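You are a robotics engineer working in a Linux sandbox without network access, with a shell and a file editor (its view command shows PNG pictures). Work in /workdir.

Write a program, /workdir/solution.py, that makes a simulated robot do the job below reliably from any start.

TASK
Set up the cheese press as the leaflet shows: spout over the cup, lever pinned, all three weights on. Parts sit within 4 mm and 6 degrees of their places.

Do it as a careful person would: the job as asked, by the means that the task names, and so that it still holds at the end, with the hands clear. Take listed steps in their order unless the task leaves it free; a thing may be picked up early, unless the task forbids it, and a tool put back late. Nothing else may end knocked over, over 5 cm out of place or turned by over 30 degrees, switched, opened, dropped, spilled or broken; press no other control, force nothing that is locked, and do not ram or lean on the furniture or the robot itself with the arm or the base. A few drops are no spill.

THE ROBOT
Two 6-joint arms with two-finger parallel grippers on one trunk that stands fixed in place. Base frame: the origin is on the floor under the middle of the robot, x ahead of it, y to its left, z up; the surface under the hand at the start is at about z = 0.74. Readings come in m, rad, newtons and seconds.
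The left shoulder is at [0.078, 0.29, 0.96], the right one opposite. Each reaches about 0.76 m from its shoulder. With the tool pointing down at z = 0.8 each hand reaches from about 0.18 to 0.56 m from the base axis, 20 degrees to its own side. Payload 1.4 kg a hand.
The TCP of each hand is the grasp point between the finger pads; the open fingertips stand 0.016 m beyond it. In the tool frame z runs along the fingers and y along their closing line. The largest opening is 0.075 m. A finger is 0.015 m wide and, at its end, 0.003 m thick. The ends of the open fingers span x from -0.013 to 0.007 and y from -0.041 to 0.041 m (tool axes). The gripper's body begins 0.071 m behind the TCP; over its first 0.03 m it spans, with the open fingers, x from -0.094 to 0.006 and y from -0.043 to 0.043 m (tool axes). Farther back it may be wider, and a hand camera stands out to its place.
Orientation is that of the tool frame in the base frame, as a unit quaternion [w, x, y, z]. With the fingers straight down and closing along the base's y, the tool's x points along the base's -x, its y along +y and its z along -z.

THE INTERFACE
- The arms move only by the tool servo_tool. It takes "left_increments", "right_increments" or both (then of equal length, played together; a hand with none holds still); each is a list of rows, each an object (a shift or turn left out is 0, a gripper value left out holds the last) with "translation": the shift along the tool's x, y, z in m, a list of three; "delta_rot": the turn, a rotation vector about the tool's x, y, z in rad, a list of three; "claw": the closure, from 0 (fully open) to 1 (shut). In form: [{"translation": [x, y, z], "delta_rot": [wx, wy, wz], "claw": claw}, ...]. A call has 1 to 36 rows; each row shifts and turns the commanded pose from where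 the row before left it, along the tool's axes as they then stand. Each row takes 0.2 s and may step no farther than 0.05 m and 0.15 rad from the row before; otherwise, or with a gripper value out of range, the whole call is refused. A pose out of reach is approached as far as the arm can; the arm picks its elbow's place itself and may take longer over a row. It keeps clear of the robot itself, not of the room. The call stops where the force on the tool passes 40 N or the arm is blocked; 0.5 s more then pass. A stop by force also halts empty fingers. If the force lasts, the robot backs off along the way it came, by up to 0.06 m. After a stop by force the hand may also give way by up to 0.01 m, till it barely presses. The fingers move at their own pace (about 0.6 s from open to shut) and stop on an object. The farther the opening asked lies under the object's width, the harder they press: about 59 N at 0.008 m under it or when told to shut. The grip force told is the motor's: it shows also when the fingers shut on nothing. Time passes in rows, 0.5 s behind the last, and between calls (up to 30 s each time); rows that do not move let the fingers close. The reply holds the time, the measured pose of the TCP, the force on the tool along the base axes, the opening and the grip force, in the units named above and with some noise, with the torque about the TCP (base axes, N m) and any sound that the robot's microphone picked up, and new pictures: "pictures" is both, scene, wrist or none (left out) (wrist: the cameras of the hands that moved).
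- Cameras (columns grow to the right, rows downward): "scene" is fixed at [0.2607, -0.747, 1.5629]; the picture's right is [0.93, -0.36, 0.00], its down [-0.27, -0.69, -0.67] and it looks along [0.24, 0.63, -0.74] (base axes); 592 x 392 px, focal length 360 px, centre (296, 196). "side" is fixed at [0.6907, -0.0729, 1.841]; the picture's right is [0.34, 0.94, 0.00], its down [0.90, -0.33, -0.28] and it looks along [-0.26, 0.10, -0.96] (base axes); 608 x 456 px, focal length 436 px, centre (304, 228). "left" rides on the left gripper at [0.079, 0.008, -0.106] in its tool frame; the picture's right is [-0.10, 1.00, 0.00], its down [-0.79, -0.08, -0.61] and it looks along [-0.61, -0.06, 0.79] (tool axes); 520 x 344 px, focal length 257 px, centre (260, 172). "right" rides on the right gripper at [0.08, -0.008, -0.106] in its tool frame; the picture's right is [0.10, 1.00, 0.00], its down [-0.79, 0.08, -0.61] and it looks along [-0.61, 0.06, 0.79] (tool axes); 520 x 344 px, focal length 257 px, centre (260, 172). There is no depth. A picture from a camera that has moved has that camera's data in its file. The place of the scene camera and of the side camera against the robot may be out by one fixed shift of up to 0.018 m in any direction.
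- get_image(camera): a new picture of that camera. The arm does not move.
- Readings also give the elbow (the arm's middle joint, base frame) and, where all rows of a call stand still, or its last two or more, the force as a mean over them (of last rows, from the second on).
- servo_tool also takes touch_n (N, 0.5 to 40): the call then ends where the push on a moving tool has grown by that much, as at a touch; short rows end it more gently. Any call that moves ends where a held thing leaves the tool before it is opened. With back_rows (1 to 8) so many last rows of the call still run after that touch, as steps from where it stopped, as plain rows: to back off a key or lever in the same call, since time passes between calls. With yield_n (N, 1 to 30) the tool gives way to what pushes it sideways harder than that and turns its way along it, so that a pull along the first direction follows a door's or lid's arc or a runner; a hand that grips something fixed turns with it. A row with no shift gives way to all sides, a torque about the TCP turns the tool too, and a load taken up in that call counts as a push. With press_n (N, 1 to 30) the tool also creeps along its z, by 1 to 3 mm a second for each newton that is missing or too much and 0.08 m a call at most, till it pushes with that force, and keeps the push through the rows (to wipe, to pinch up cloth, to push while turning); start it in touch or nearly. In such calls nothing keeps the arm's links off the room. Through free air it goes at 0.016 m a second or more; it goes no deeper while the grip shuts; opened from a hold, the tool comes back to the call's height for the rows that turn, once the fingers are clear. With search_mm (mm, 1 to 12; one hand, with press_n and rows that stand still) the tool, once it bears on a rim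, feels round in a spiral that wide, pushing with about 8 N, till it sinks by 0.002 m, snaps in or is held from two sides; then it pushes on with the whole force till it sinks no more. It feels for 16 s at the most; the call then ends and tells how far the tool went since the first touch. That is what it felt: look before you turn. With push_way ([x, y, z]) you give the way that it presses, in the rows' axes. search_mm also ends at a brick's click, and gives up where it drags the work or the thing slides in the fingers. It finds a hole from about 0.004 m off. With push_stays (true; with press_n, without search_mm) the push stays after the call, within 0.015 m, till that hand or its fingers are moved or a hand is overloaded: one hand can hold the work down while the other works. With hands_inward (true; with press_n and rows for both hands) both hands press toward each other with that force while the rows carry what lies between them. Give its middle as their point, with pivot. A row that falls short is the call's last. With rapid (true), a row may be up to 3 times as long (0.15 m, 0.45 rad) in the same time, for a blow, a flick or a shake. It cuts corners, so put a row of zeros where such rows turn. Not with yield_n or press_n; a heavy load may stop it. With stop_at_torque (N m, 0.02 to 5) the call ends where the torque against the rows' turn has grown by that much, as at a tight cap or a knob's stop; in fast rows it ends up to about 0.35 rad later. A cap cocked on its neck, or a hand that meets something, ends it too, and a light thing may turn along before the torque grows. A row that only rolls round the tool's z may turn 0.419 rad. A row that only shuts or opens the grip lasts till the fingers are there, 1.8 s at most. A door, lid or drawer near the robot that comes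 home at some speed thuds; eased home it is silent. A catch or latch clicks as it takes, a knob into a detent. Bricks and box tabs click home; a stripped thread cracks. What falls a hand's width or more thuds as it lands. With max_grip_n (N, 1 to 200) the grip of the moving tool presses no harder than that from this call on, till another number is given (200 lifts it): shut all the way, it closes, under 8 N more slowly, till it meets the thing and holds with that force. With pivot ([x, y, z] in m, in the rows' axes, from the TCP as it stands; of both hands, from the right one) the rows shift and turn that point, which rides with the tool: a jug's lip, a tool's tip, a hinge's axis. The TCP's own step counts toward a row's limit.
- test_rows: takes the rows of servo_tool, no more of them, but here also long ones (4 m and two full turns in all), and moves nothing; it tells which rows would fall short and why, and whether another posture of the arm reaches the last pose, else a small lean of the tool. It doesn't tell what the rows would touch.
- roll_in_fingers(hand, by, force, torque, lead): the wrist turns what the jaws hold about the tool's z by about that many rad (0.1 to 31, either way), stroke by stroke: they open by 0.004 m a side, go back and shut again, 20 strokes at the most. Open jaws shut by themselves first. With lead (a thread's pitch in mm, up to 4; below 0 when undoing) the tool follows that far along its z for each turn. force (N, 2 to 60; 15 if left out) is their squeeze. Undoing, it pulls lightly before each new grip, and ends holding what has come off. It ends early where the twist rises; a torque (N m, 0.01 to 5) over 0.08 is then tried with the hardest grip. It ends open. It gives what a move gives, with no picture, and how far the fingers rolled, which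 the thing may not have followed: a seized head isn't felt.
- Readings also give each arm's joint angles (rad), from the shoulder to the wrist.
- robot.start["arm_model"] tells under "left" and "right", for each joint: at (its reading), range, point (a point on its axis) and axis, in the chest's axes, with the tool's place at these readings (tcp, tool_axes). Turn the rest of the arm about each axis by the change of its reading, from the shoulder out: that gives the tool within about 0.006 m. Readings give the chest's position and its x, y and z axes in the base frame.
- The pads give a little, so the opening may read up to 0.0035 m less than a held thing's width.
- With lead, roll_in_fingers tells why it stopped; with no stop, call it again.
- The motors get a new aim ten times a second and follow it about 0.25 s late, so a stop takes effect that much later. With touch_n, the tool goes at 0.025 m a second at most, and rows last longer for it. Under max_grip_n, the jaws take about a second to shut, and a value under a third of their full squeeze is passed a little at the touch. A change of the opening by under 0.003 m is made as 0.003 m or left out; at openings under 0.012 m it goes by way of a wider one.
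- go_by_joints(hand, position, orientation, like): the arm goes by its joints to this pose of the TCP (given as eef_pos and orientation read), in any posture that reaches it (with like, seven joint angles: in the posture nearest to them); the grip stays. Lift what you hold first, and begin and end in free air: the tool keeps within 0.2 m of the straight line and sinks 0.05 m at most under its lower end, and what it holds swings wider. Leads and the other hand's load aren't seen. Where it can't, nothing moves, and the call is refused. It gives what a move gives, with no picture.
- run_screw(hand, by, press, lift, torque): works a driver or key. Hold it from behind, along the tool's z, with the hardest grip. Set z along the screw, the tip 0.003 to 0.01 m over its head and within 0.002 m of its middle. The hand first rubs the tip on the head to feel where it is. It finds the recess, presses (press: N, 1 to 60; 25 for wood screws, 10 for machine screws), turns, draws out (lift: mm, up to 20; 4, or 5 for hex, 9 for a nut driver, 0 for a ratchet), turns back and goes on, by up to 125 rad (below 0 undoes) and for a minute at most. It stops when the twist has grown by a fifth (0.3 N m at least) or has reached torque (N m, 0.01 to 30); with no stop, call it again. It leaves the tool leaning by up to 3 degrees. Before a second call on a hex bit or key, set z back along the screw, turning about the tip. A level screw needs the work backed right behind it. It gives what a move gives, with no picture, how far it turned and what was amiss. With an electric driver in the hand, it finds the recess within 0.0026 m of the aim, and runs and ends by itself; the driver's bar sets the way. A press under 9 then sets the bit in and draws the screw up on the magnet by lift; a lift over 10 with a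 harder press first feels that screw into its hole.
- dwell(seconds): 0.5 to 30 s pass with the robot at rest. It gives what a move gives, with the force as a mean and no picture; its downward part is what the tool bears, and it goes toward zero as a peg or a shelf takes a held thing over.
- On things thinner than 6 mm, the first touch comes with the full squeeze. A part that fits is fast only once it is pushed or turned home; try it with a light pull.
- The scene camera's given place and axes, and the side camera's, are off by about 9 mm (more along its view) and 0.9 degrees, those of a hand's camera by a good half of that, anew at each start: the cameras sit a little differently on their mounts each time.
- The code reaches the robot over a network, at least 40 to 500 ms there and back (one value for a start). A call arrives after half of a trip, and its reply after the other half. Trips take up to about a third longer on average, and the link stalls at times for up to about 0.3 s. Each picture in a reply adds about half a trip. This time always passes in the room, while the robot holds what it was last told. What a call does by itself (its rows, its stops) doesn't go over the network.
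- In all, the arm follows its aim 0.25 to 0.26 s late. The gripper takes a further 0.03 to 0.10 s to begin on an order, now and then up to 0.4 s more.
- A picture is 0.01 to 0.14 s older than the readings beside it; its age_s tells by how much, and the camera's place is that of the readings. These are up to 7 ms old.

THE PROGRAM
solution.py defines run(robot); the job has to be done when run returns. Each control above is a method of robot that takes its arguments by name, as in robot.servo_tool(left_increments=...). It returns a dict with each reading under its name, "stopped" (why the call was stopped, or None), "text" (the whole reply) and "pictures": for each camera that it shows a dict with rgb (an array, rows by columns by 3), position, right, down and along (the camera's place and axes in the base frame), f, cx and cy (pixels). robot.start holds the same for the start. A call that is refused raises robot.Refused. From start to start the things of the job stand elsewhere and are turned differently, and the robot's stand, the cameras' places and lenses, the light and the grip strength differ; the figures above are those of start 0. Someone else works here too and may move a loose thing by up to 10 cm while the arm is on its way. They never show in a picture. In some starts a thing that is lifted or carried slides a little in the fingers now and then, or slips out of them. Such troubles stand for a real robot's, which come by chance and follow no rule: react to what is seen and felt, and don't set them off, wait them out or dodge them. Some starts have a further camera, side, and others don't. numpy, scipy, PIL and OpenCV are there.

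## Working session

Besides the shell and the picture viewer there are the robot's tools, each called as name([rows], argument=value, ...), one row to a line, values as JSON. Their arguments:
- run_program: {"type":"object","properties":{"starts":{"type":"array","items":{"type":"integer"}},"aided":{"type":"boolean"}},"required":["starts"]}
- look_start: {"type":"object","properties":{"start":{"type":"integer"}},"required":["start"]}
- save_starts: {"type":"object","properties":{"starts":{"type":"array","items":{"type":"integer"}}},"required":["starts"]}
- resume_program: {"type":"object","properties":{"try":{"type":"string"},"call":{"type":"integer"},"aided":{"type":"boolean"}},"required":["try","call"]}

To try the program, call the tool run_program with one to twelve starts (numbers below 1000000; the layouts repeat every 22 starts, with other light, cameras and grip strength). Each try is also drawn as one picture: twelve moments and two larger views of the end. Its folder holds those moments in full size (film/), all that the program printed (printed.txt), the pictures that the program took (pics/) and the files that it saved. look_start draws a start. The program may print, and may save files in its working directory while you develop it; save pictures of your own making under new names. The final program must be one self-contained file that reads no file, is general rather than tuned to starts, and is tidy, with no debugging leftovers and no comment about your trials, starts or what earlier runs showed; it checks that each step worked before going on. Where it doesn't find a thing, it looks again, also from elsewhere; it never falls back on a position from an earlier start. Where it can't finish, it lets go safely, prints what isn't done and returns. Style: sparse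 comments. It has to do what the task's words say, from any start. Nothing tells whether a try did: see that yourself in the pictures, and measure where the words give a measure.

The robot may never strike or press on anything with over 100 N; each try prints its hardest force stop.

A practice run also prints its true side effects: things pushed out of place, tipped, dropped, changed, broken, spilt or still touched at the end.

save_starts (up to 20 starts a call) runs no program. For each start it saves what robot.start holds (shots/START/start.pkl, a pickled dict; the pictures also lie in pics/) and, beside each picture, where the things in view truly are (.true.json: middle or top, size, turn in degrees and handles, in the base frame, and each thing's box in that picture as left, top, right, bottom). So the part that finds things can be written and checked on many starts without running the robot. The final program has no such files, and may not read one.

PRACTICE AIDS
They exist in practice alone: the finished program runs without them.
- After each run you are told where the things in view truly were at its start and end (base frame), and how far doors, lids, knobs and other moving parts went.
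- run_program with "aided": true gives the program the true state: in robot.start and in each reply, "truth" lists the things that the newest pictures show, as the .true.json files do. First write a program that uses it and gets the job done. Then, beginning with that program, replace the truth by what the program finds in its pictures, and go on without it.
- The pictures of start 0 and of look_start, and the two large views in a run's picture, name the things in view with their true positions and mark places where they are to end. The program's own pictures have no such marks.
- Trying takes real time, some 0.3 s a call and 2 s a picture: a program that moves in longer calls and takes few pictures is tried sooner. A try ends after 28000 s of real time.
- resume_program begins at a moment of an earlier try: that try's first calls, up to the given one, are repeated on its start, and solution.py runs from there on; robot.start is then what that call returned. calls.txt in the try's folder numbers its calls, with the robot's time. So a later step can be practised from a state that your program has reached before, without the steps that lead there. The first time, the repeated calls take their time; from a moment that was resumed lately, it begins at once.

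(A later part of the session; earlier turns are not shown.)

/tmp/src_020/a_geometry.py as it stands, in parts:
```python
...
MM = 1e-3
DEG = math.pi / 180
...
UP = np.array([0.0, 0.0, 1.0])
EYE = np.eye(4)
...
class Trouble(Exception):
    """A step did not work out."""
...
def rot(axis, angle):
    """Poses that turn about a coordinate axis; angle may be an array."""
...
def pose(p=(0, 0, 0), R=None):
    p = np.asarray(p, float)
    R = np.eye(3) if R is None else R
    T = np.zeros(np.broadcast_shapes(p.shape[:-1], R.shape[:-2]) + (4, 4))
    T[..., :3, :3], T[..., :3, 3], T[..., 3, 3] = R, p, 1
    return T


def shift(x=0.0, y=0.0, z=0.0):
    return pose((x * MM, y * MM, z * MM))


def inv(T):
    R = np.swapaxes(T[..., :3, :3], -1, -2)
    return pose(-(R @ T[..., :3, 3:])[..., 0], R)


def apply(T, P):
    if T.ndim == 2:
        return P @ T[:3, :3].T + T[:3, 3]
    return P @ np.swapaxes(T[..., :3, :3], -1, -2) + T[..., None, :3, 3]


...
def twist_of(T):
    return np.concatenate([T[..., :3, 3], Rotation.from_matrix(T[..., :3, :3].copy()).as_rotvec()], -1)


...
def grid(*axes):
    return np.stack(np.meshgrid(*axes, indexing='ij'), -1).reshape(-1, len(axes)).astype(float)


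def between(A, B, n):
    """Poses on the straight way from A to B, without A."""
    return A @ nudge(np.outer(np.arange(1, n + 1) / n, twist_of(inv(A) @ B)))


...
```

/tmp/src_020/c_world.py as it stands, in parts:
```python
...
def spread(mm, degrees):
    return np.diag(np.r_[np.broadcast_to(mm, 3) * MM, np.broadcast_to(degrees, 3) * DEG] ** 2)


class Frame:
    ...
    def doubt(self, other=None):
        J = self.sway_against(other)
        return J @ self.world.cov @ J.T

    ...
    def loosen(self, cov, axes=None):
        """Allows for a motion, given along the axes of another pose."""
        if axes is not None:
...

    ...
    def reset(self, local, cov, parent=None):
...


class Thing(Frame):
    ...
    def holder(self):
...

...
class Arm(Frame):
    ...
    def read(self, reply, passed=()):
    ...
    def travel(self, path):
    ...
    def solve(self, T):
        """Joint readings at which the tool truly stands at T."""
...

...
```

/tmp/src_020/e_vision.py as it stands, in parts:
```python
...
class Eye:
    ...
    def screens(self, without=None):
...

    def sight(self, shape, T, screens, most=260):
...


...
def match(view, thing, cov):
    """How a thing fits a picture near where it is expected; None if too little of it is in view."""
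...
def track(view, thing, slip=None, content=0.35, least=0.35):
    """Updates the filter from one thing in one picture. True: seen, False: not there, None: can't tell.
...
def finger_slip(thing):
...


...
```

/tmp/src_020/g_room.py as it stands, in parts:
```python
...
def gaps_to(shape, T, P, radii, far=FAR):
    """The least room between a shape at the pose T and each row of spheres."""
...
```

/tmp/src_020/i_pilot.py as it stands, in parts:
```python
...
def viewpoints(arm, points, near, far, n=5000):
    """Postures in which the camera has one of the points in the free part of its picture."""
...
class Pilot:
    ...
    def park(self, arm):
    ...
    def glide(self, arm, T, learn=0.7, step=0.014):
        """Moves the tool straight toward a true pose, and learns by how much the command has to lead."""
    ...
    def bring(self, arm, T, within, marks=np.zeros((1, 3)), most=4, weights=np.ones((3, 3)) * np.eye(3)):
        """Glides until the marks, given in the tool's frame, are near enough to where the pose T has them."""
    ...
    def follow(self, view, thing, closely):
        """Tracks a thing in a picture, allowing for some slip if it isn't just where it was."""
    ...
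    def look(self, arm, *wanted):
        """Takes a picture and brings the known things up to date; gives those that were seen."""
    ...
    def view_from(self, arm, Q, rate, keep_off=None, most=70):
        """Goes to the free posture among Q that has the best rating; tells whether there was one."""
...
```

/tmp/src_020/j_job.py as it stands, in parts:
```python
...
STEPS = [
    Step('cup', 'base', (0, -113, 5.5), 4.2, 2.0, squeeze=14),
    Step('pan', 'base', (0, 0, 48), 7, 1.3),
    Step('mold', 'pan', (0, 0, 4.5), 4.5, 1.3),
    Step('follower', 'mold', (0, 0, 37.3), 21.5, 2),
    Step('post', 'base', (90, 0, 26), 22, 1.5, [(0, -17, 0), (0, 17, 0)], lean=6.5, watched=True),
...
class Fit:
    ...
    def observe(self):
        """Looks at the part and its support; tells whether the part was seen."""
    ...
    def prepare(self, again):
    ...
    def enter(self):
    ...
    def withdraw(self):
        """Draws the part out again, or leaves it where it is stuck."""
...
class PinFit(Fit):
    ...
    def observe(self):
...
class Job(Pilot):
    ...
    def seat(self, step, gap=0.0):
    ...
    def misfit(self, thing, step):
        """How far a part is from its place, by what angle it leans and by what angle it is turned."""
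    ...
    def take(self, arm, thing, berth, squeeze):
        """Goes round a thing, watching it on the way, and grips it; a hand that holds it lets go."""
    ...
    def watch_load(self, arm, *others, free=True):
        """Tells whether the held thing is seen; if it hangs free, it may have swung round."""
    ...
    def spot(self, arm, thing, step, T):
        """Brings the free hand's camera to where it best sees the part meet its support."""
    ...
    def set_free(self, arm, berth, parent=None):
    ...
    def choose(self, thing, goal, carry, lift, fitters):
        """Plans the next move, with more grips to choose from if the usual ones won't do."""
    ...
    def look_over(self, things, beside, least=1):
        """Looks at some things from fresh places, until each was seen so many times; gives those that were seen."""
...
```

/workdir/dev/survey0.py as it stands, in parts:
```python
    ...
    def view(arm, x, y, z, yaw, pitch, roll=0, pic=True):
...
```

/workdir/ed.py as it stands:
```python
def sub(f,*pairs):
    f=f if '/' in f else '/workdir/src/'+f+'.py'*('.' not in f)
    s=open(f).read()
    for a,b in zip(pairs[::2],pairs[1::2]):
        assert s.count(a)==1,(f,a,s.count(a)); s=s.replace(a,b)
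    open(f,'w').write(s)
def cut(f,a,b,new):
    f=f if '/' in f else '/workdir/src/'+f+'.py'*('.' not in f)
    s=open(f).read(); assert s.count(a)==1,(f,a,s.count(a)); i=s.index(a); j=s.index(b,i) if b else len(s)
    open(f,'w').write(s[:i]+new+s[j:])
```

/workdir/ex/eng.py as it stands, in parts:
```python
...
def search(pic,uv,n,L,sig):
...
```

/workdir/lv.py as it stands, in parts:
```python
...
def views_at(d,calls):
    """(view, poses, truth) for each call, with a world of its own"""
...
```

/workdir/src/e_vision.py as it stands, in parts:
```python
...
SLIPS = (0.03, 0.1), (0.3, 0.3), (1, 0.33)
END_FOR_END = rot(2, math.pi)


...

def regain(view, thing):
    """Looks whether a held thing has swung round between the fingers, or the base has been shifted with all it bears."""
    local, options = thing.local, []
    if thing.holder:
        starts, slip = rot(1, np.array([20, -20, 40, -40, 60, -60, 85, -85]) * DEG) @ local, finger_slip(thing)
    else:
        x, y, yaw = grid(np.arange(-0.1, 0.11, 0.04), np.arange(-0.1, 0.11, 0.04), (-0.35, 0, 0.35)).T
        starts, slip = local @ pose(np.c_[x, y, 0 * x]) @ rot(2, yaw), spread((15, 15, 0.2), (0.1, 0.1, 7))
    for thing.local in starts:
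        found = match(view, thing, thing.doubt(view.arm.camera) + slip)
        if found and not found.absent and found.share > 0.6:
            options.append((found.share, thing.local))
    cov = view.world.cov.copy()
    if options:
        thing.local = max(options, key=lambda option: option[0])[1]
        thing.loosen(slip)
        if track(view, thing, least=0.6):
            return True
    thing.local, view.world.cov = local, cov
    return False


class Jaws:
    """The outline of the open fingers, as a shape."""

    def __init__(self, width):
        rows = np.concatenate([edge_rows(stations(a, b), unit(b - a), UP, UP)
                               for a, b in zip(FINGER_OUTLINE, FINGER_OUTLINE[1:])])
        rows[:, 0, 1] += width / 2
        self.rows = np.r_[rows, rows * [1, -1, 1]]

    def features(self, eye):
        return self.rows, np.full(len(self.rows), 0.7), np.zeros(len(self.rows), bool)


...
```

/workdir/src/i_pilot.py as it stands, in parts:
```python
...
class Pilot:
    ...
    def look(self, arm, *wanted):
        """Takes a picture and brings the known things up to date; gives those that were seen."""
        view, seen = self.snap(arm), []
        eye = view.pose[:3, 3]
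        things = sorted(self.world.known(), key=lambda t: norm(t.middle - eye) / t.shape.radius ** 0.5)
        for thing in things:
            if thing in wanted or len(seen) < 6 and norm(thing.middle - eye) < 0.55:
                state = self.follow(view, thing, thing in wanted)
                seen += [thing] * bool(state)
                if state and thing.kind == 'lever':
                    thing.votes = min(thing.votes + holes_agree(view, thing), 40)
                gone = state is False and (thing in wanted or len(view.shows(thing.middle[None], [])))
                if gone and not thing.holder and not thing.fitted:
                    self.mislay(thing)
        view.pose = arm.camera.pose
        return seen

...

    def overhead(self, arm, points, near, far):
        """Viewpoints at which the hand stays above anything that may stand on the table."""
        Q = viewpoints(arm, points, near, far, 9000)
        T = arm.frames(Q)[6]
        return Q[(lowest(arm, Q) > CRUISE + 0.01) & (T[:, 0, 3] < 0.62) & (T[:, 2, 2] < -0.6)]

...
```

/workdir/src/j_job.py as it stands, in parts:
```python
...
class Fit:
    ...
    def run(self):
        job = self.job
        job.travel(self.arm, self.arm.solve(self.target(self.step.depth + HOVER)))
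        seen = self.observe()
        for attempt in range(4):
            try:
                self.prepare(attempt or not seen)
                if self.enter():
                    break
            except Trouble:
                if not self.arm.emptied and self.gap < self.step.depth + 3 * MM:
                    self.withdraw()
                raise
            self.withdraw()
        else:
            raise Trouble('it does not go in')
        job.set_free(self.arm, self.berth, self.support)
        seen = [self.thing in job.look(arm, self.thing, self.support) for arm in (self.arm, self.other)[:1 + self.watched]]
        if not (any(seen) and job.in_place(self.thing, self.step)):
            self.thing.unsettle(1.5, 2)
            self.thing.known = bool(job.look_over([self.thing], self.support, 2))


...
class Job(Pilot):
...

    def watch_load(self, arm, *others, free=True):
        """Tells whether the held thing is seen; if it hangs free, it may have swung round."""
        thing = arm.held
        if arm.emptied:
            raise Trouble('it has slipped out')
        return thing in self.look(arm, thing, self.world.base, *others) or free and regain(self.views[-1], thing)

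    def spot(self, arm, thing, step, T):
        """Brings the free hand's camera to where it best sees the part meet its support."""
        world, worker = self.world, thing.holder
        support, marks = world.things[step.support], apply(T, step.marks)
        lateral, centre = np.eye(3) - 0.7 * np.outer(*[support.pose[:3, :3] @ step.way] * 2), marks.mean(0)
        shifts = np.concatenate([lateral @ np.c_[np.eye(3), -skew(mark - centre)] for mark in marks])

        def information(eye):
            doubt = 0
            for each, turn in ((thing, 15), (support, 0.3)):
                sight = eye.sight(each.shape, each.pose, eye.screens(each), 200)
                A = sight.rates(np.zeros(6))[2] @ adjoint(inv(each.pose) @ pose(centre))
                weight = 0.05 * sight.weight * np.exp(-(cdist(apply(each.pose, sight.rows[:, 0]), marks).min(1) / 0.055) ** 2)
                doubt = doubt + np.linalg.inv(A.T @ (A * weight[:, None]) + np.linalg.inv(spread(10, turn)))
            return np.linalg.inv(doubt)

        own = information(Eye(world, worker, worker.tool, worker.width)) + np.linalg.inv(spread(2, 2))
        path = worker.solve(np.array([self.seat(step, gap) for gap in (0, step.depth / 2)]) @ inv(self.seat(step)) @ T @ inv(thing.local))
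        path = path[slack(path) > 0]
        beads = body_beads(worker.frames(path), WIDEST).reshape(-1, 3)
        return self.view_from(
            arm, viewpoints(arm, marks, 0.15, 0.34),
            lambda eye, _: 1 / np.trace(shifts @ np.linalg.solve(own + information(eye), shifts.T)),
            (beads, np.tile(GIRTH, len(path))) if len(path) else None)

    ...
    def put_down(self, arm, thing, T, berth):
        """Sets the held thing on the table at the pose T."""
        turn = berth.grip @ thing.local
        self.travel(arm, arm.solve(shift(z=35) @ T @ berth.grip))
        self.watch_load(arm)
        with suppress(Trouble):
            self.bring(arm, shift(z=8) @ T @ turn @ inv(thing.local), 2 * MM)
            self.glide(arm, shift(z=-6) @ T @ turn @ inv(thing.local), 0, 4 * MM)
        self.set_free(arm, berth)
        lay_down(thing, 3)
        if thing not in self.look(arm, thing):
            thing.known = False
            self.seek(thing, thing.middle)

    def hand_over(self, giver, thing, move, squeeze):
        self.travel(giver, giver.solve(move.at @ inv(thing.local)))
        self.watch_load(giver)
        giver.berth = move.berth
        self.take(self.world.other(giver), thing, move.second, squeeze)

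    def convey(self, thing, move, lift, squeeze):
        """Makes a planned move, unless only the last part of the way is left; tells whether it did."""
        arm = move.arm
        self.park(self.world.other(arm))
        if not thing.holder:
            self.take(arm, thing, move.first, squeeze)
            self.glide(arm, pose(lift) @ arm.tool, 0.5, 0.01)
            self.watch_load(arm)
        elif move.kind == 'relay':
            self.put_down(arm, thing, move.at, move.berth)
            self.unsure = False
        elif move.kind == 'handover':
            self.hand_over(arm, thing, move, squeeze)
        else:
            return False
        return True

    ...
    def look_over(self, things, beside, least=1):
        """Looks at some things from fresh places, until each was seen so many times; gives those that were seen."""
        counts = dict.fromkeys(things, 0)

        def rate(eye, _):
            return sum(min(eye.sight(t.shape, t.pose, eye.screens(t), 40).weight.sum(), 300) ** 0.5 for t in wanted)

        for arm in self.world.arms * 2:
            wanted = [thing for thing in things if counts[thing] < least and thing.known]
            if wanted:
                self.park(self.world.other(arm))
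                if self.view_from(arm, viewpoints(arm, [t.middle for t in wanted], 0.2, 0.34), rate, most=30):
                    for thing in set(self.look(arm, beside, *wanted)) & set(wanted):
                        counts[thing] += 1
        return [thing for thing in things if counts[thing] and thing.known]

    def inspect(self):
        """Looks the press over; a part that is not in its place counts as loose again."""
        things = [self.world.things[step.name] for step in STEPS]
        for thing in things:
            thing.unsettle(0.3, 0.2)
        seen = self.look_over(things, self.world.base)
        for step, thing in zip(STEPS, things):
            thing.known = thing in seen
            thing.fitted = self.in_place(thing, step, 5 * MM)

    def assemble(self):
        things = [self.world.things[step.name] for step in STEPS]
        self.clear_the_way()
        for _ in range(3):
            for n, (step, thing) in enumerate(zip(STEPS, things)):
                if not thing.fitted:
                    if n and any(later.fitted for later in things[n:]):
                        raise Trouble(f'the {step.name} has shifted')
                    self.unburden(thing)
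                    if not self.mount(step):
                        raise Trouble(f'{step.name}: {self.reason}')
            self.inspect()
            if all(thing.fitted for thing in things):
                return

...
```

View /workdir/v/lv.png

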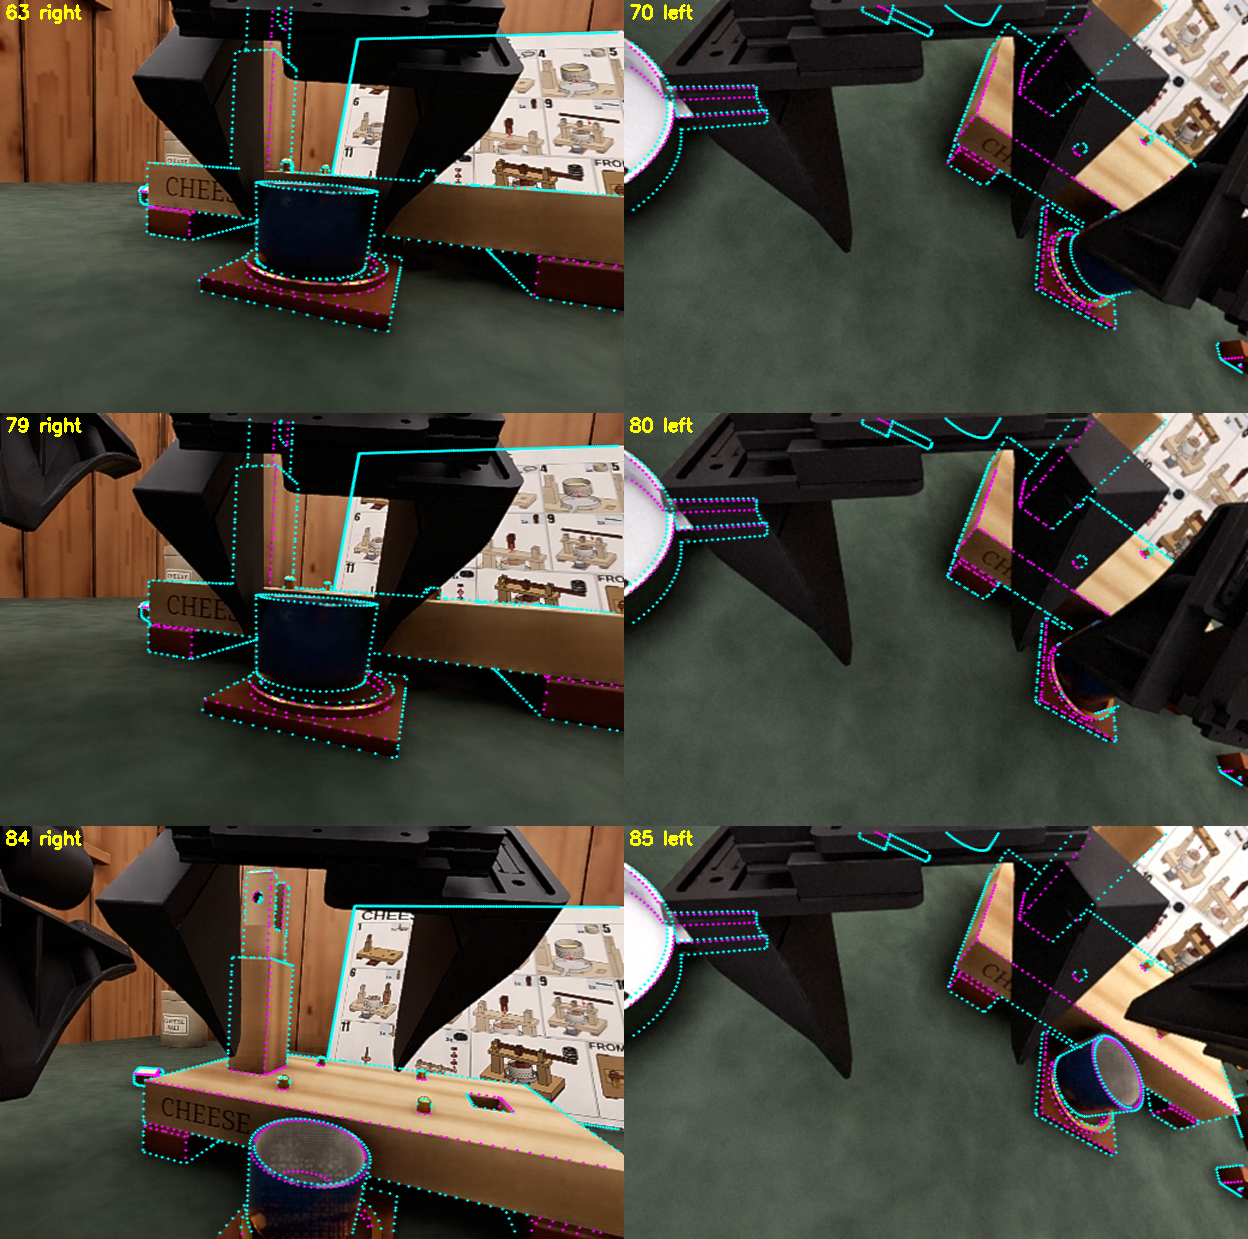

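```bash
cd /workdir && sed -n '1,39p;72,260p' src/f_search.py
```

```text
# ----------------------------------------------------------- finding things

LIKENESS = np.array([
    # green pale red brass black white blue dark hidden
    [1, 0, 0, 0, 0, 0, 0, 0, 0],
    [-2.5, 1, -0.1, 0.3, -0.4, 0.2, -0.4, 0.2, 0],
    [-2.5, 0.15, 1, 0, -0.3, -0.4, -0.4, 0.8, 0],
    [-1.2, 0.1, 0, 1.3, -0.3, -0.2, -0.4, 0.2, 0],
    [-2.5, -0.3, -0.4, -0.4, 1, 0, 0, -0.1, 0],
    [-2.5, 0.5, -0.4, -0.2, 0.1, 1, -0.4, -0.2, 0],
    [-2.0, 0.6, -0.4, -0.4, 0.3, 0.7, 1.8, -0.1, 0],
    [-2.5, 0.2, 0.7, -0.1, 0.2, -0.4, -0.4, 1, 0],
    [1, 1, 1, 1, 1, 1, 1, 1, 0],
    [-0.8, 0.2, -0.4, -0.2, 0.5, 1.4, -0.4, -0.2, 0]], np.float32)
LOOKALIKES = {'lever': [shift(z=10) @ rot(2, a) @ rot(0, b) @ shift(z=-10) for a, b in grid((0, math.pi), (0, HALF))],
              'post': [shift(z=z) @ rot(0, a) @ rot(2, b) for z, a in ((0, 0), (182, math.pi)) for b in (0, HALF)],
              'plunger': [EYE, rot(2, HALF)], 'rack': [EYE, rot(2, math.pi)]}


class Top:
    """The outline of as much of the table as has been seen."""

    def __init__(self, views, earlier=None):
        P = [earlier.corners] if earlier else [[(0.35, 0), (0.4, 0), (0.35, 0.05)]]
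        for view in views:
            ground = view.ground(4 * np.argwhere(view.green()[::4, ::4]))
            P.append(ground[norm(ground - view.pose[:2, 3], axis=1) < 0.9])
        P = np.concatenate(P)
        outline = cv2.convexHull(P[P[:, 0] > 0.12].astype(np.float32))
        hull = ConvexHull(cv2.approxPolyDP(outline, 0.003, True)[:, 0])
        self.corners, self.sides = hull.points[hull.vertices], hull.equations

    def beyond(self, P):
        return (P[..., :2] @ self.sides[:, :2].T + self.sides[:, 2]).max(-1)


@functools.lru_cache(None)
        plain, screens = view.labels()[::2, ::2], view.screens(thing)
        labels, pixels = plain.copy(), np.argwhere(np.isin(plain, (PALE, RED, DARK, BLACK)))
        labels[tuple(pixels[self.top.beyond(view.ground(2 * pixels)) > -0.004].T)] = HIDDEN
        if thing.kind == 'post' and self.leaflet.known:
            screens = [screen for screen in screens if screen[0] is not self.leaflet.shape]
            paper = cover(self.leaflet.shape.solids[0], self.leaflet.pose)
            labels[paper] = np.where(plain == WHITE, GREEN, plain)[paper]
        for shape, T, _ in screens:
            for solid in shape.solids:
                alike = (LIKENESS[solid.tint] > 0.1) | (shape in (FINGER, SHELF))
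                labels[cover(solid, T) & alike[labels]] = HIDDEN
        C = apply(inv(view.pose), view.beads)
        for (u, v), r in zip(view.pixels(C[C[:, 2] > 0.05]) / 2, (view.f * RADII / C[:, 2])[C[:, 2] > 0.05]):
            cv2.circle(labels, (int(u), int(v)), int(0.6 * r), HIDDEN, -1)
        D = view.rays(2 * np.argwhere(LIKENESS[main][labels] > 0.75))
        self.rays.append(np.stack(np.broadcast_arrays(view.pose[:3, 3], D), 1)[D[:, 2] < -0.1])
        maps = cv2.GaussianBlur(LIKENESS[[GREEN, HIDDEN] + self.tints].T[labels], (0, 0), 0.7)
        return np.pad(maps, ((1, 1), (1, 1), (0, 0)))

    def hints(self, cells):
        """How much of the thing's colour is seen at each place, from 0 to 1."""
        eye, D = np.moveaxis(self.rays[::1 + len(self.rays) // 3000], 1, 0)
        spots = eye + D * (TABLE + 0.015 - eye[:, 2:]) / D[:, 2:]
        counts = np.sqrt((cdist(cells, spots) < 0.03).sum(1))
        return counts / (counts.max() + 1)

    def merit(self, T, n=40, m=40, skin=None):
        """How well the colours fit each of the poses, at n points inside and m around."""
        P = apply(T, np.r_[self.shape.skin[:n] if skin is None else skin, self.shape.halo[:m]]).astype(np.float32)
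        layer = 2 + np.searchsorted(self.tints, self.shape.tints[:n])
        total, seen, free = 0, 1.0, P[:, n:, 2] < TABLE
        for view, maps in zip(self.views, self.maps):
            C = apply(inv(view.pose).astype(np.float32), P)
            u, v = np.moveaxis(np.clip(view.pixels(C) / 2 + 1.5, 0, view.size // 2 + 1).astype(int), -1, 0)
            total = total + maps[v[:, :n], u[:, :n], layer].mean(1)
            seen = seen + maps[v[:, :n], u[:, :n], 1].mean(1)
            free = np.maximum(free, maps[v[:, n:], u[:, n:], 0])
        sunk = (np.minimum(P[:, :n, 2] - TABLE, clearances(self.thing, P[:, :n, None], 0)) < -2 * MM).mean(1)
        sunk += 0.3 * (self.top.beyond(P[:, :8]) > 0.02).mean(1)
        return total / seen * (1 + 1 / len(self.views)) + 0.6 * free.mean(1) - 3 * sunk

    def varied(self, T, merit, toll):
        """Orders poses by merit, less a toll for each better one at the same place."""
        cell = np.round(apply(T, self.shape.middle[None])[:, 0, :2] / 0.05) @ [100, 1]
        order = np.lexsort((-merit, cell))
        rank = np.arange(len(T)) - np.searchsorted(cell[order], cell[order])
        return order[np.argsort(toll * rank - merit[order])]

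    def possible(self, T, near):
        middle = apply(T, self.shape.middle[None])[:, 0]
        possible = (self.top.beyond(middle) < 0) & (near is None or norm(middle - near, axis=1) < 0.25)
        if self.leaflet.known:
            x, y, _ = apply(inv(self.leaflet.pose), middle).T
            possible &= ((y < -0.01) | (np.abs(x) > 0.21)) & (middle[:, 0] < 0.8)
        return possible

    def guesses(self, attitudes, height, free, near):
        """Poses that fit the colours; free, from 0 to 1, is how far they may stray from the attitudes and the height."""
        n, random = 50000, self.random
        if not len(self.rays):
            return []
        T = rot(2, random.uniform(0, 2 * math.pi, n)) @ attitudes[random.integers(len(attitudes), size=n)]
        if free:
            T = nudge(np.c_[np.zeros((n, 3)), random.normal(0, 0.7 * free, (n, 3)) * random.random((n, 1)) ** 2]) @ T
            T[:, 2, 3] += height + 0.06 * free * random.random(n) ** 1.5 - apply(T, self.shape.skin[:20])[..., 2].min(1)
        T[:, 2, 3] += TABLE
        point = apply(T, self.shape.skin[random.integers(len(self.shape.skin), size=n), None])[:, 0]
        eye, D = np.moveaxis(self.rays[random.integers(len(self.rays), size=n)], 1, 0)
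        T[:, :3, 3] += eye + D * ((point[:, 2] - eye[:, 2]) / D[:, 2])[:, None] - point
        T = T[self.possible(T, near)]
        T = T[self.varied(T, random.random(len(T)), 0.005)[:16000 if self.shape.radius > 0.06 or free else 4000]]
        if not len(T):
            return []
        T = T[self.varied(T, self.merit(T, 7, 1), 0.01)[:1500]]
        merit = self.merit(T, 25, 15)
        axes = np.array([1, 1, free] + [1.2 / self.shape.radius * a for a in (free, free, 1)])
        wide = max(10, self.shape.radius / MM / 5)
        for size in np.geomspace(wide, 1.3, 11 if free else 7):
            keep = 60 if size > 9 else 30 if size > 4 else 12
            T = T[self.varied(T, merit, 0.06)[:keep]]
            twists = random.standard_normal((500 // keep, len(T), 6)) * axes * size * MM
            twists[0] = 0
            about = pose(apply(T, self.shape.middle[None])[:, 0])
            T = about @ nudge(twists.reshape(-1, 6)).reshape(-1, len(T), 4, 4) @ inv(about) @ T
            merit = (self.merit(T.reshape(-1, 4, 4)) + self.possible(T.reshape(-1, 4, 4), near) - 1).reshape(T.shape[:2])
            T, merit = T[merit.argmax(0), np.arange(T.shape[1])], merit.max(0)
        if self.shape is SHAPES['pan']:
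            turned = T[:, None] @ rot(2, np.arange(0, 360, 6) * DEG)
            spout = grid((-6, 0, 6), (-70, -80, -88, -96), (7,)) * MM
            T = turned[np.arange(len(T)), self.merit(turned.reshape(-1, 4, 4), 12, 1, spout).reshape(len(T), -1).argmax(1)]
            merit = self.merit(T)
        best = []
        for i in np.argsort(-merit):
            marks = apply(T[i], self.shape.skin[:30])
            if all(np.abs(self.shape.distance(apply(inv(B), marks))).max() > 6 * MM for B in best):
                best.append(T[i])
        return best[:3]


def fit(views, thing, T, cov, most=200):
    """Lays a thing's edges onto those in several pictures; gives the pose and the share of edges found."""
    for doubt in (cov, cov / 4):
        sights = [v.sight(thing.shape, T, v.screens(thing), most) for v in views]
        sights = [s for s in sorted(sights, key=lambda s: -s.weight.sum())[:4] if s.weight.sum() > 25]
        if not sights:
            return T, 0.0
        views, doubt = [s.eye for s in sights], about_middle(thing.shape, T, doubt)
        z = align(sights, doubt, anneal(sights, doubt, thing.world.random, 1500))[0]
        T = T @ nudge(z)
    slip = about_middle(thing.shape, T, spread(1.3, 0.4))
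    shares = [align([s], slip, z, z)[3] for s in sights]
    return T, np.average(shares, weights=[s.weight.sum() ** 0.5 for s in sights])


def fit_roughly(view, thing, T):
    """The same for each quarter turn, with a camera that may be askew by some degrees."""
    ray = np.r_[unit(apply(T, thing.shape.middle) - view.pose[:3, 3]), 0, 0, 0]
    cov = spread(12, 4) + np.outer(ray, ray) * 0.02 ** 2
    fits = [fit([view], thing, turned, cov) for turned in T @ rot(2, np.arange(4) * HALF)]
    fits.append(fit([view], thing, max(fits, key=lambda f: f[1])[0], cov))
    return max(fits, key=lambda f: f[1])


def clearances(thing, P, far=0.035):
    """The room between each row of points and the other known things."""
    gaps = [gaps_to(t.shape, t.pose, P, 0, far) for t in thing.world.known() if t is not thing]
    return np.minimum.reduce(gaps + [np.full(P.shape[:-2], far)])


def settled(shape, T):
    """The nearest pose in which a shape rests on the table, how far it sinks to get there and how far it tips."""
    rests = resting_poses(shape)
    rest, at = rests[np.argmax(rests[:, 2, :3] @ T[2, :3])], apply(T, shape.centre)
    sink, lean = at[2] - TABLE - apply(rest, shape.centre)[2], np.cross(T[:3, :3] @ rest[2, :3], UP)
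    return pose(at - sink * UP) @ nudge(np.r_[0, 0, 0, lean]) @ pose(-at) @ T, abs(sink), norm(lean)


Find = namedtuple('Find', 'merit share pose')


def find(views, thing, near=None, roughly=False):
    """Looks for a thing in pictures, anywhere on the table; tells whether it was found."""
    shape, clues, found = thing.shape, Clues(views, thing), []
    rests, turn = resting_poses(shape), min(10, 0.35 / shape.radius)
    over = pose(shape.middle) @ rot(1 if thing.kind == 'pan' else 0, math.pi) @ pose(-shape.middle)

    def judge(T, cov, most=200):
        T, share = fit_roughly(views[0], thing, T) if roughly else fit(views, thing, T, cov, most)
        if free and clearances(thing, apply(T, shape.probes)) > 6 * MM:
            T, share = fit(views, thing, settled(shape, T)[0], spread((6, 6, 0.7), (0.3, 0.3, turn)), most)
        toppled = T[2, 2] < 0.5 and thing.kind in ('cup', 'pan', 'mold', 'follower')
        return Find(share + 0.5 * clues.merit(T[None], 150, 150)[0] - 0.04 * min(stage, 2) - 0.1 * toppled, share, T)

    def best(finds):
        return max(finds, key=lambda f: f.merit, default=Find(0, 0, EYE))

    fallen = [(rests, 0, 0), (rests, 0.017, 0.12), (rests, 0, 1), (rests, 0, 1)]
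    for stage, (attitudes, height, free) in enumerate([(shape.upright[None], 0, 0)] + fallen * (thing.kind in MASS)):
        cov = spread(4, turn) if free else spread((4, 4, 0.7), (0.3, 0.3, turn))
        found.append(best(judge(T, cov) for T in clues.guesses(attitudes, height, free, near)))
        if thing.kind in LOOKALIKES and found[-1].merit > 0.3:
            found[-1] = best(judge(found[-1].pose @ S, cov * (1.5 if free else 0.15), 700) for S in LOOKALIKES[thing.kind])
        if found[-1].pose[2, 2] < -0.9:
            found.append(judge(found[-1].pose @ over, cov))
        if best(found).merit > (1.25 if thing.kind == 'spindle' else 1.0):
            break
    merit, share, T = best(found)
    thing.debug = [(round(float(f[0]), 2), round(float(f[1]), 2)) for f in found]
    if merit < max(0.88, 1.38 - share) or share < (0.7 if roughly else 0.4):
        return False
    if thing.kind in ('bar', 'lever', 'weight') and T[2, 2] < -0.2:
        T = T @ over
    if roughly:
        camera = views[0].arm.camera
        thing.reset(inv(camera.pose) @ T, about_middle(shape, T, spread(3, 0.7)), camera)
        thing.attach(None)
    else:
        thing.reset(T, about_middle(shape, T, spread(2, min(3, 0.12 / shape.radius))))
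    thing.known, thing.fitted, thing.share, thing.votes = True, False, share, 0.0
    lay_down(thing, 12 if roughly else 1)
    return True


def lay_down(thing, leeway=1):
    """Takes in that a thing rests on the table, where it nearly seems to."""
    T, sink, lean = settled(thing.shape, thing.pose)
    if sink < 3 * MM * leeway and lean < min(0.06, 3 * MM / thing.shape.radius) * leeway:
        A = adjoint(inv(thing.pose) @ pose(apply(thing.pose, thing.shape.centre)))
        thing.world.assume(thing, None, T, A @ spread((500, 500, 0.3), (0.1, 0.1, 90)) @ A.T)
```

```bash
cd /workdir && export OMP_NUM_THREADS=1 OPENBLAS_NUM_THREADS=1 && cat > /tmp/e2.py <<'EOF'
from ed import *
cut('e_vision', "def regain(view, thing):", "\n\nclass Jaws:",
'''def regain(view, thing):
    """Looks whether a held thing has slid or swung far, the pan has been turned, or the base has been shifted."""
    local, cov, best = thing.local, view.world.cov.copy(), (max(0.6, thing.share + 0.2), None)
    if thing.holder:
        slides = pose(grid(np.arange(-45, 46, 15), (0,), np.arange(-45, 46, 15)) * MM)
        starts, slip = np.r_[rot(1, np.array([20, -20, 40, -40, 60, -60, 85, -85]) * DEG), slides] @ local, finger_slip(thing)
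        pads = grid((-8 * MM, 2 * MM), (thing.holder.width / 2,), (-8 * MM, 0, 10 * MM))
        starts = starts[gaps_to(thing.shape, EYE, apply(inv(starts), pads), 0) < 5 * MM]
    elif thing.kind == 'pan':
        starts, slip = local @ rot(2, np.arange(-6, 7) * 13 * DEG), spread((1, 1, 0.2), (0.2, 0.2, 6))
    else:
        x, y, yaw = grid(np.arange(-0.1, 0.11, 0.04), np.arange(-0.1, 0.11, 0.04), (-0.35, 0, 0.35)).T
        starts, slip = local @ pose(np.c_[x, y, 0 * x]) @ rot(2, yaw), spread((15, 15, 0.2), (0.1, 0.1, 7))
    for thing.local in starts:
        found = match(view, thing, thing.doubt(view.arm.camera) + slip)
        if found and not found.absent and found.share > best[0]:
            best = found.share, thing.local
    if best[1] is not None:
        thing.local = best[1]
        thing.loosen(slip)
        if track(view, thing, least=0.6):
            return True
    thing.local, view.world.cov = local, cov
    return False
''')
sub('i_pilot', '''                state = self.follow(view, thing, thing in wanted)
''', '''                state = self.follow(view, thing, thing in wanted)
                if thing.kind == 'pan' and thing.fitted and 0 < thing.share < GOOD_SHARE:
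                    state = regain(view, thing) or state
''',
'''    def overhead(self, arm, points, near, far):''', '''    def face(self, arm, things):
        """Goes to where the camera has a good view of some things; tells whether it could."""
        def rate(eye, _):
            return sum(min(eye.sight(t.shape, t.pose, eye.screens(t), 40).weight.sum(), 300) ** 0.5 for t in things)

        return self.view_from(arm, viewpoints(arm, [t.middle for t in things], 0.2, 0.34), rate, most=30)

    def overhead(self, arm, points, near, far):''')
sub('e_vision', "END_FOR_END = rot(2, math.pi)\n", "END_FOR_END, GOOD_SHARE = rot(2, math.pi), 0.55\n")
cut('j_job', "    def watch_load(self", "    def spot(self", '''    def watch_load(self, arm, *others, free=True):
        """Tells whether the held thing is seen; if it hangs free, it may have slipped far."""
        thing = arm.held
        if arm.emptied:
            raise Trouble('it has slipped out')
        seen = thing in self.look(arm, thing, self.world.base, *others)
        return free and thing.share < GOOD_SHARE and regain(self.views[-1], thing) or seen

    def check_load(self, arm):
        """Makes sure how the held thing sits; if need be, the other hand comes to look."""
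        thing, other = arm.held, self.world.other(arm)
        self.watch_load(arm)
        if thing.share < GOOD_SHARE and self.face(other, [thing]):
            self.look(other, thing)
            if thing.share < GOOD_SHARE:
                regain(self.views[-1], thing)
            self.park(other)

''')
sub('j_job', '''        self.travel(arm, arm.solve(shift(z=35) @ T @ berth.grip))
        self.watch_load(arm)
''', '''        self.travel(arm, arm.solve(shift(z=35) @ T @ berth.grip))
        self.check_load(arm)
''', '''        self.watch_load(giver)
''', '''        self.check_load(giver)
''', '''            self.glide(arm, pose(lift) @ arm.tool, 0.5, 0.01)
            self.watch_load(arm)
''', '''            self.glide(arm, pose(lift) @ arm.tool, 0.5, 0.01)
            self.check_load(arm)
''',
'''        seen = self.observe()
        for attempt in range(4):
            try:
                self.prepare(attempt or not seen)
                if self.enter():
                    break
            except Trouble:
                if not self.arm.emptied and self.gap < self.step.depth + 3 * MM:
                    self.withdraw()
                raise
''', '''        seen = self.observe()
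        if not seen:
            job.check_load(self.arm)
        for attempt in range(4):
            try:
                self.prepare(attempt or not seen)
                if self.enter():
                    break
            except Trouble:
                if self.arm.emptied or self.gap > self.step.depth + 3 * MM:
                    raise
                if self.gap < 3 * MM:
                    break
                self.withdraw()
                raise
''')
cut('j_job', '''        counts = dict.fromkeys(things, 0)
''', "        return [thing for thing in things if counts[thing] and thing.known]", '''        counts = dict.fromkeys(things, 0)
        for arm in self.world.arms * 2:
            wanted = [thing for thing in things if counts[thing] < least and thing.known]
            if wanted:
                self.park(self.world.other(arm))
                if self.face(arm, wanted):
                    for thing in set(self.look(arm, beside, *wanted)) & set(wanted):
                        counts[thing] += 1
''')
sub('j_job', '''    def inspect(self):''', '''    def mind_the_spout(self):
        """Turns the pan back, under whatever it bears, if it has been knocked round."""
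        pan, step = self.world.things['pan'], STEPS[1]
        for _ in range(3):
            if not pan.fitted or self.misfit(pan, step)[2] < 4 * DEG:
                return
            move = self.choose(pan, self.seat(step), 0 * UP, 0 * UP, self.world.arms)
            with suppress(Trouble):
                if move and move.kind == 'fit':
                    self.park(self.world.other(move.arm))
                    self.take(move.arm, pan, move.first, 30)
                    for _ in range(2):
                        for T in between(pan.pose, self.seat(step), 1 + int(self.misfit(pan, step)[2] / 0.1)):
                            self.bring(move.arm, T @ inv(pan.local), 1.5 * MM, most=3)
                        self.watch_load(move.arm, free=False)
            if pan.holder:
                self.set_free(move.arm, move.berth, self.world.base)
                pan.fitted = True
                self.look(move.arm, pan, self.world.base)

    def inspect(self):''',
'''        seen = self.look_over(things, self.world.base)
''', '''        seen = self.look_over(things, self.world.base)
        self.mind_the_spout()
''',
'''                        raise Trouble(f'{step.name}: {self.reason}')
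''', '''                        raise Trouble(f'{step.name}: {self.reason}')
                    self.mind_the_spout()
''')
EOF
python /tmp/e2.py; cat > t_x.py <<'EOF'
from lv import *
import sys
# pan regain on logged views
for d in sys.argv[1:]:
    L=open(f'runs/{d}/log.txt').read().splitlines()
    import re
    done=[int(l.split()[0]) for l in L if 'DONE pan' in l][0]
    calls=[int(l.split()[0]) for l in L if ' look ' in l and int(l.split()[0])>done and (m:=re.search(r'pan[:?](\d+)',l)) and 0<int(m.group(1))<60]
    out=[]
    for v,w,tr in views_at(d,set(calls)):
        p=w.things['pan']; a=v.arm
        a.camera.reset(v.pose,spread(.3,.05)); fingers=v.fingers
        import S; S.finger_poses=lambda *x: fingers
        T=p.pose; p.reset(T,spread(.4,.2)); s=track(v,p); s0=p.share
        t0=time.process_time(); r=regain(v,p)
        out.append('%d:%.0f%s'%(v.call,100*s0,'->%.0f(%.0f deg)'%(100*p.share,twist_of(inv(T)@p.pose)[5]/DEG) if r else ''))
    print(d,' '.join(out),'%.1fs'%(time.process_time()-t0) if out else '',flush=True)
EOF
cat S.py; python t_x.py 020_start180 020_start176 020_start177 020_start178 020_start179 020_start181 020_start182 020_start183 020_start184 020_start185
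```

```text
import sys,types,glob
for _f in sorted(glob.glob('/workdir/src/*.py')): exec(compile(open(_f).read(),_f,'exec'))
np.set_printoptions(precision=2,suppress=True,linewidth=170)Traceback (most recent call last):
  File "/workdir/t_x.py", line 15, in <module>
    t0=time.process_time(); r=regain(v,p)
       ^^^^
NameError: name 'time' is not defined. Did you forget to import 'time'?
```

```bash
cd /workdir && export OMP_NUM_THREADS=1 OPENBLAS_NUM_THREADS=1 && sed -i 's/^import sys$/import sys,time/' t_x.py && python t_x.py 020_start180 020_start176 020_start177 020_start178 020_start179 020_start181 020_start182 020_start183 020_start184 020_start185
```

```text
020_start180 126:65 197:43 210:56->84(-14 deg) 221:57 225:56 226:58 247:44->75(-71 deg) 249:58 254:44 333:62 335:42->89(-67 deg) 339:57 376:49 395:42->71(-34 deg) 400:58 413:52 415:48->71(74 deg) 417:43 424:43 430:43 550:53 597:48->67(-35 deg) 600:42 0.5s
020_start176 247:46 250:48 251:56 262:63 268:63 324:55 330:55 338:62 343:58 434:61 0.3s
020_start177 126:60 128:60 132:58 196:59 286:68 313:60 323:62 366:68 0.4s
020_start178 127:69 129:60 134:52 136:61 153:63 168:53 179:47 183:66 184:52 200:54 203:49 233:68 286:52 302:51 313:50 318:49 333:55 338:55 409:64 494:51 0.5s
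020_start179 179:51->76(-1 deg) 184:48->73(1 deg) 276:62 0.4s
020_start181 288:59 378:61 446:61 0.5s
020_start182 161:56 164:57 175:68 190:57 204:74 382:64 391:55 414:64 416:62 419:66 431:71 441:70 446:67 457:72 508:61 510:72 514:61 0.3s
020_start183 301:55 339:68 0.4s
020_start184 233:60 338:67 340:71 411:65 472:64 0.3s
020_start185 140:54 145:58 197:71 201:60 202:72 337:59 377:57 385:62 387:50 390:48 395:56 401:52 429:56 575:56 0.5s
```

```bash
cd /workdir && export OMP_NUM_THREADS=1 OPENBLAS_NUM_THREADS=1 && sed -n '95,249p' src/b_shapes.py
```

```text
        Q, D = apply(self.back, P), D @ self.at[:3, :3]
        radius = self.profile[:, 0].min() + grow
        a = (D[:, :2] ** 2).sum(1) + 1e-12
        b = (Q[:, :2] * D[:, :2]).sum(1)
        square = b * b - a * ((Q[:, :2] ** 2).sum(1) - radius ** 2)
        root = np.sqrt(np.maximum(square, 0))
        rise = np.where(np.abs(D[:, 2]) < 1e-9, 1e-9, D[:, 2])
        u, v = (self.offsets[0] - grow - Q[:, 2]) / rise, (grow - self.offsets[-1] - Q[:, 2]) / rise
        return (np.where(square > 0, np.maximum((-b - root) / a, np.minimum(u, v)), 9),
                np.minimum((root - b) / a, np.maximum(u, v)))

    def outline(self, eye):
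        e = apply(self.back, eye)
        for (r0, z0), (r1, z1), (nr, nz) in zip(self.profile, self.profile[1:], self.normals[1:]):
            cos = (nr * r0 + nz * (z0 - e[2])) / (nr * math.hypot(e[0], e[1]) + 1e-9)
            if abs(cos) < 1 and z1 - z0 > 2.5 * MM:
                for angle in math.atan2(e[1], e[0]) + np.array([-1, 1]) * math.acos(cos):
                    out = np.array([math.cos(angle), math.sin(angle), 0])
                    a, b, n = r0 * out + z0 * UP, r1 * out + z1 * UP, nr * out + nz * UP
                    yield self.placed(edge_rows(stations(a, b), unit(b - a), n, n))


def extent(v):
    return (-v, v) if np.isscalar(v) else v


def box(x, y, z, tint=None, bevel=0.0):
    x, y, z = extent(x), extent(y), extent(z)
    if not bevel:
        return Block(grid(x, y, z), tint)
    top = grid((x[0] + bevel, x[1] - bevel), (y[0] + bevel, y[1] - bevel), z[1:])
    return Block(np.r_[grid(x, y, (z[0], z[1] - bevel)), top], tint)


def rod(radius, z, tint=None, at=EYE, bevel=(0, 0)):
    (z0, z1), (b0, b1) = extent(z), bevel
    sides = [(radius, z0 + b0), (radius, z1 - b1)]
    return Round([(radius - b0, z0)] * bool(b0) + sides + [(radius - b1, z1)] * bool(b1), tint, at)


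def scatter(P, n):
    """Picks points so that each is as far as can be from those before it."""
    order, gaps = [0], norm(P - P[0], axis=1)
    for _ in range(n - 1):
        order.append(gaps.argmax())
        gaps = np.minimum(gaps, norm(P - P[order[-1]], axis=1))
    return P[order]


class Shape:
    """A union of solids, with its edges and with points in and around it."""

    def __init__(self, *solids):
        self.solids = solids
        corners = np.concatenate([s.corners for s in solids])
        self.low, self.high = corners.min(0), corners.max(0)
        self.middle, self.radius = (self.low + self.high) / 2, norm(self.high - self.low) / 2
        self.upright = pose(-self.low[2] * UP)
        self.find_edges()
        P = np.random.default_rng(0).uniform(self.low - 8 * MM, self.high + 8 * MM, (30000, 3))
        d = self.distance(P)
        self.centre = P[d < 0].mean(0)
        self.skin = scatter(P[(d < -0.3 * MM) & (d > -3 * MM)][:1500], 300)
        self.tints = np.array([s.tint for s in solids])[np.argmin([s.distance(self.skin) for s in solids], 0)]
        self.halo = scatter(P[(d > 4.5 * MM) & (d < 8 * MM)][:1500], 150)
        P = np.r_[self.edges[self.convex, 0], self.skin]
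        self.probes = P[np.unique(np.round(P / max(5 * MM, self.radius / 14)), axis=0, return_index=True)[1]]

    def distance(self, P):
        return np.minimum.reduce([s.distance(P) for s in self.solids])

    def find_edges(self):
        E = np.concatenate([s.rows for s in self.solids])
        E = E[np.sort(np.unique(np.round(E[:, 0] / 2e-4 + 0.123), axis=0, return_index=True)[1])]
        signs = grid((-1, 1), (-1, 1))
        around = E[:, :1] + 5e-5 * signs @ np.linalg.pinv(E[:, 2:]).transpose(0, 2, 1)
        inside = (self.distance(around.reshape(-1, 3)) < 0).reshape(-1, 4)
        convex, concave = inside.sum(1) == 1, inside.sum(1) == 3
        E[:, 2:] *= np.where(convex[:, None], -signs[inside.argmax(1)], signs[inside.argmin(1)])[:, :, None]
        self.edges, self.convex = E[convex | concave], convex[convex | concave]
        self.sharp = (self.edges[:, 2] * self.edges[:, 3]).sum(1) < 0.5

    def hides(self, P, eye, grow=-0.2 * MM):
        """Whether the shape stands between each point and the eye."""
        length = norm(eye - P, axis=1)
        D = (eye - P) / length[:, None]
        hidden = np.zeros(len(P), bool)
        for solid in self.solids:
            enter, leave = solid.span(P, D, grow)
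            enter, leave = np.maximum(enter, 1.0 * MM), np.minimum(leave, length)
            hit = leave > enter
            for cut in solid.cuts if hit.any() else ():
                a, b = cut.span(P, D, 0.2 * MM)
                hit &= (a > enter) | (b < leave)
            hidden |= hit
        return hidden

    def features(self, eye):
        """Edge samples that face the eye: rows, how much each counts, and which are on the outline."""
        facing = (self.edges[:, 2:] * unit(eye - self.edges[:, :1])).sum(2)
        rim = self.convex & (facing[:, 0] * facing[:, 1] < 0)
        use = rim | self.sharp & (facing.min(1) > 0.12)
        weight = np.where(rim, 1.0, np.where(self.convex, 0.6, 0.25))
        rows = np.concatenate([self.edges[use]] + [r for s in self.solids for r in s.outline(eye)])
        more = len(rows) - use.sum()
        return rows, np.r_[weight[use], np.ones(more)], np.r_[rim[use], np.ones(more, bool)]


def fork(x, floor, top, tint, hole=None):
    prongs = [box((x - 11, x + 11), y, (floor, top), tint, bevel=2) for y in ((-17, -7.5), (7.5, 17))]
    return [p.minus(rod(4.4, y, at=shift(x, 0, hole) @ ALONG_Y)) if hole else p
            for p, y in zip(prongs, ((-17, -7.5), (7.5, 17)))]


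def studs(offset, radius, z, tint):
    return [rod(radius, z, tint, shift(x, y), (0, 1.5)) for x, y in grid((-offset, offset), (-offset, offset))]


def make_shapes():
    hexagon = [(10.6 * math.sin(a), y, 10.6 * math.cos(a)) for a in np.arange(6) * 60 * DEG for y in (-33, -9)]
    return {
        'base': Shape(
            box(135, 80, (18, 47.6), PALE).minus(box((78.25, 101.75), 17.7, (24, 47.6))),
            box((-107, -73), 23, (47.6, 139.7), PALE), box((-101, -79), 17, (139.7, 166), PALE),
            *fork(-90, 166, 208, PALE, hole=187), *studs(46.2, 4, (47.6, 54.6), BRASS),
            box((-129.5, -94.5), 85, (0, 18), RED), box((94.5, 129.5), 85, (0, 18), RED),
            box(36, (-148, -70), (0, 5.5), RED),
            rod(31.5, (5.5, 9.7), BRASS, shift(0, -113)).minus(rod(27.3, (5.5, 9.7), at=shift(0, -113)))),
        'cup': Shape(Round([(25, 0), (27, 33.7)], BLUE).minus(Round([(23.3, 5), (25, 33.7)]))),
        'pan': Shape(
            rod(60.3, (0, 19.1), STEEL).minus(rod(58, (2.9, 19.1))),
            box(10, (-100.3, -59), (2, 11), STEEL).minus(box(8.5, (-100.3, -59), (3.5, 11))),
            *studs(34.2, 3, (2.9, 9), STEEL)),
        'mold': Shape(rod(44.3, (0, 58.8), WHITE).minus(rod(41.3, (37.3, 58.8)))),
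        'follower': Shape(rod(38.1, (0, 11.8), RED), rod(15.9, (11.8, 33.2), RED)),
        'post': Shape(box(11, 17, (0, 23), PALE), box(17, 23, (23, 114.5), PALE),
                      box(11, 17, (114.5, 146.4), PALE), *fork(0, 146.4, 182, PALE)),
        'bar': Shape(box(118, 26, (0, 18), PALE).minus(
            box(10.7, 10.7, (0, 18)), box((-101.8, -78.2), 17.9, (0, 18)), box((78.2, 101.8), 17.9, (0, 18)))),
        'plunger': Shape(box(10, 10, (0, 44), RED), box(11, 17, (44, 53.7), RED), *fork(0, 53.7, 80, RED)),
        'lever': Shape(box(163, 7, (0, 20), RED).minus(
            rod(4.4, 7, at=shift(-146, 0, 10) @ ALONG_Y), rod(4.5, (0, 20), at=shift(145)))),
        'pin': Shape(Block(hexagon, BRASS), rod(3.9, (-9, 33), BRASS, ALONG_Y, (0, 1.5))),
        'spindle': Shape(rod(3.8, (0, 19), BRASS), rod(20, (19, 22), BRASS), rod(4.3, (22, 80), BRASS, bevel=(0, 1.5))),
        'weight': Shape(rod(26, (0, 15), BLACK, bevel=(1, 1)).minus(rod(6, (0, 15)))),
        'rack': Shape(box(96, 33, (0, 25), DARK).minus(
            box((-80, -55), 18, (2, 25)), box((-17, 6), 11.5, (2, 25)), rod(4.5, (2, 25), at=shift(62)))),
        'leaflet': Shape(Block([(x, y + t, z) for x in (-210, 210) for y, z in ((0, 0), (151, 264)) for t in (0, 4)], WHITE)),
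    }


SHAPES = make_shapes()
SHAPES['pin'].upright = shift(z=9)
SHAPES['leaflet'].halo = np.random.default_rng(0).uniform((-0.22, -0.03, 0.001), (0.22, -0.004, 0.002), (300, 3))
```

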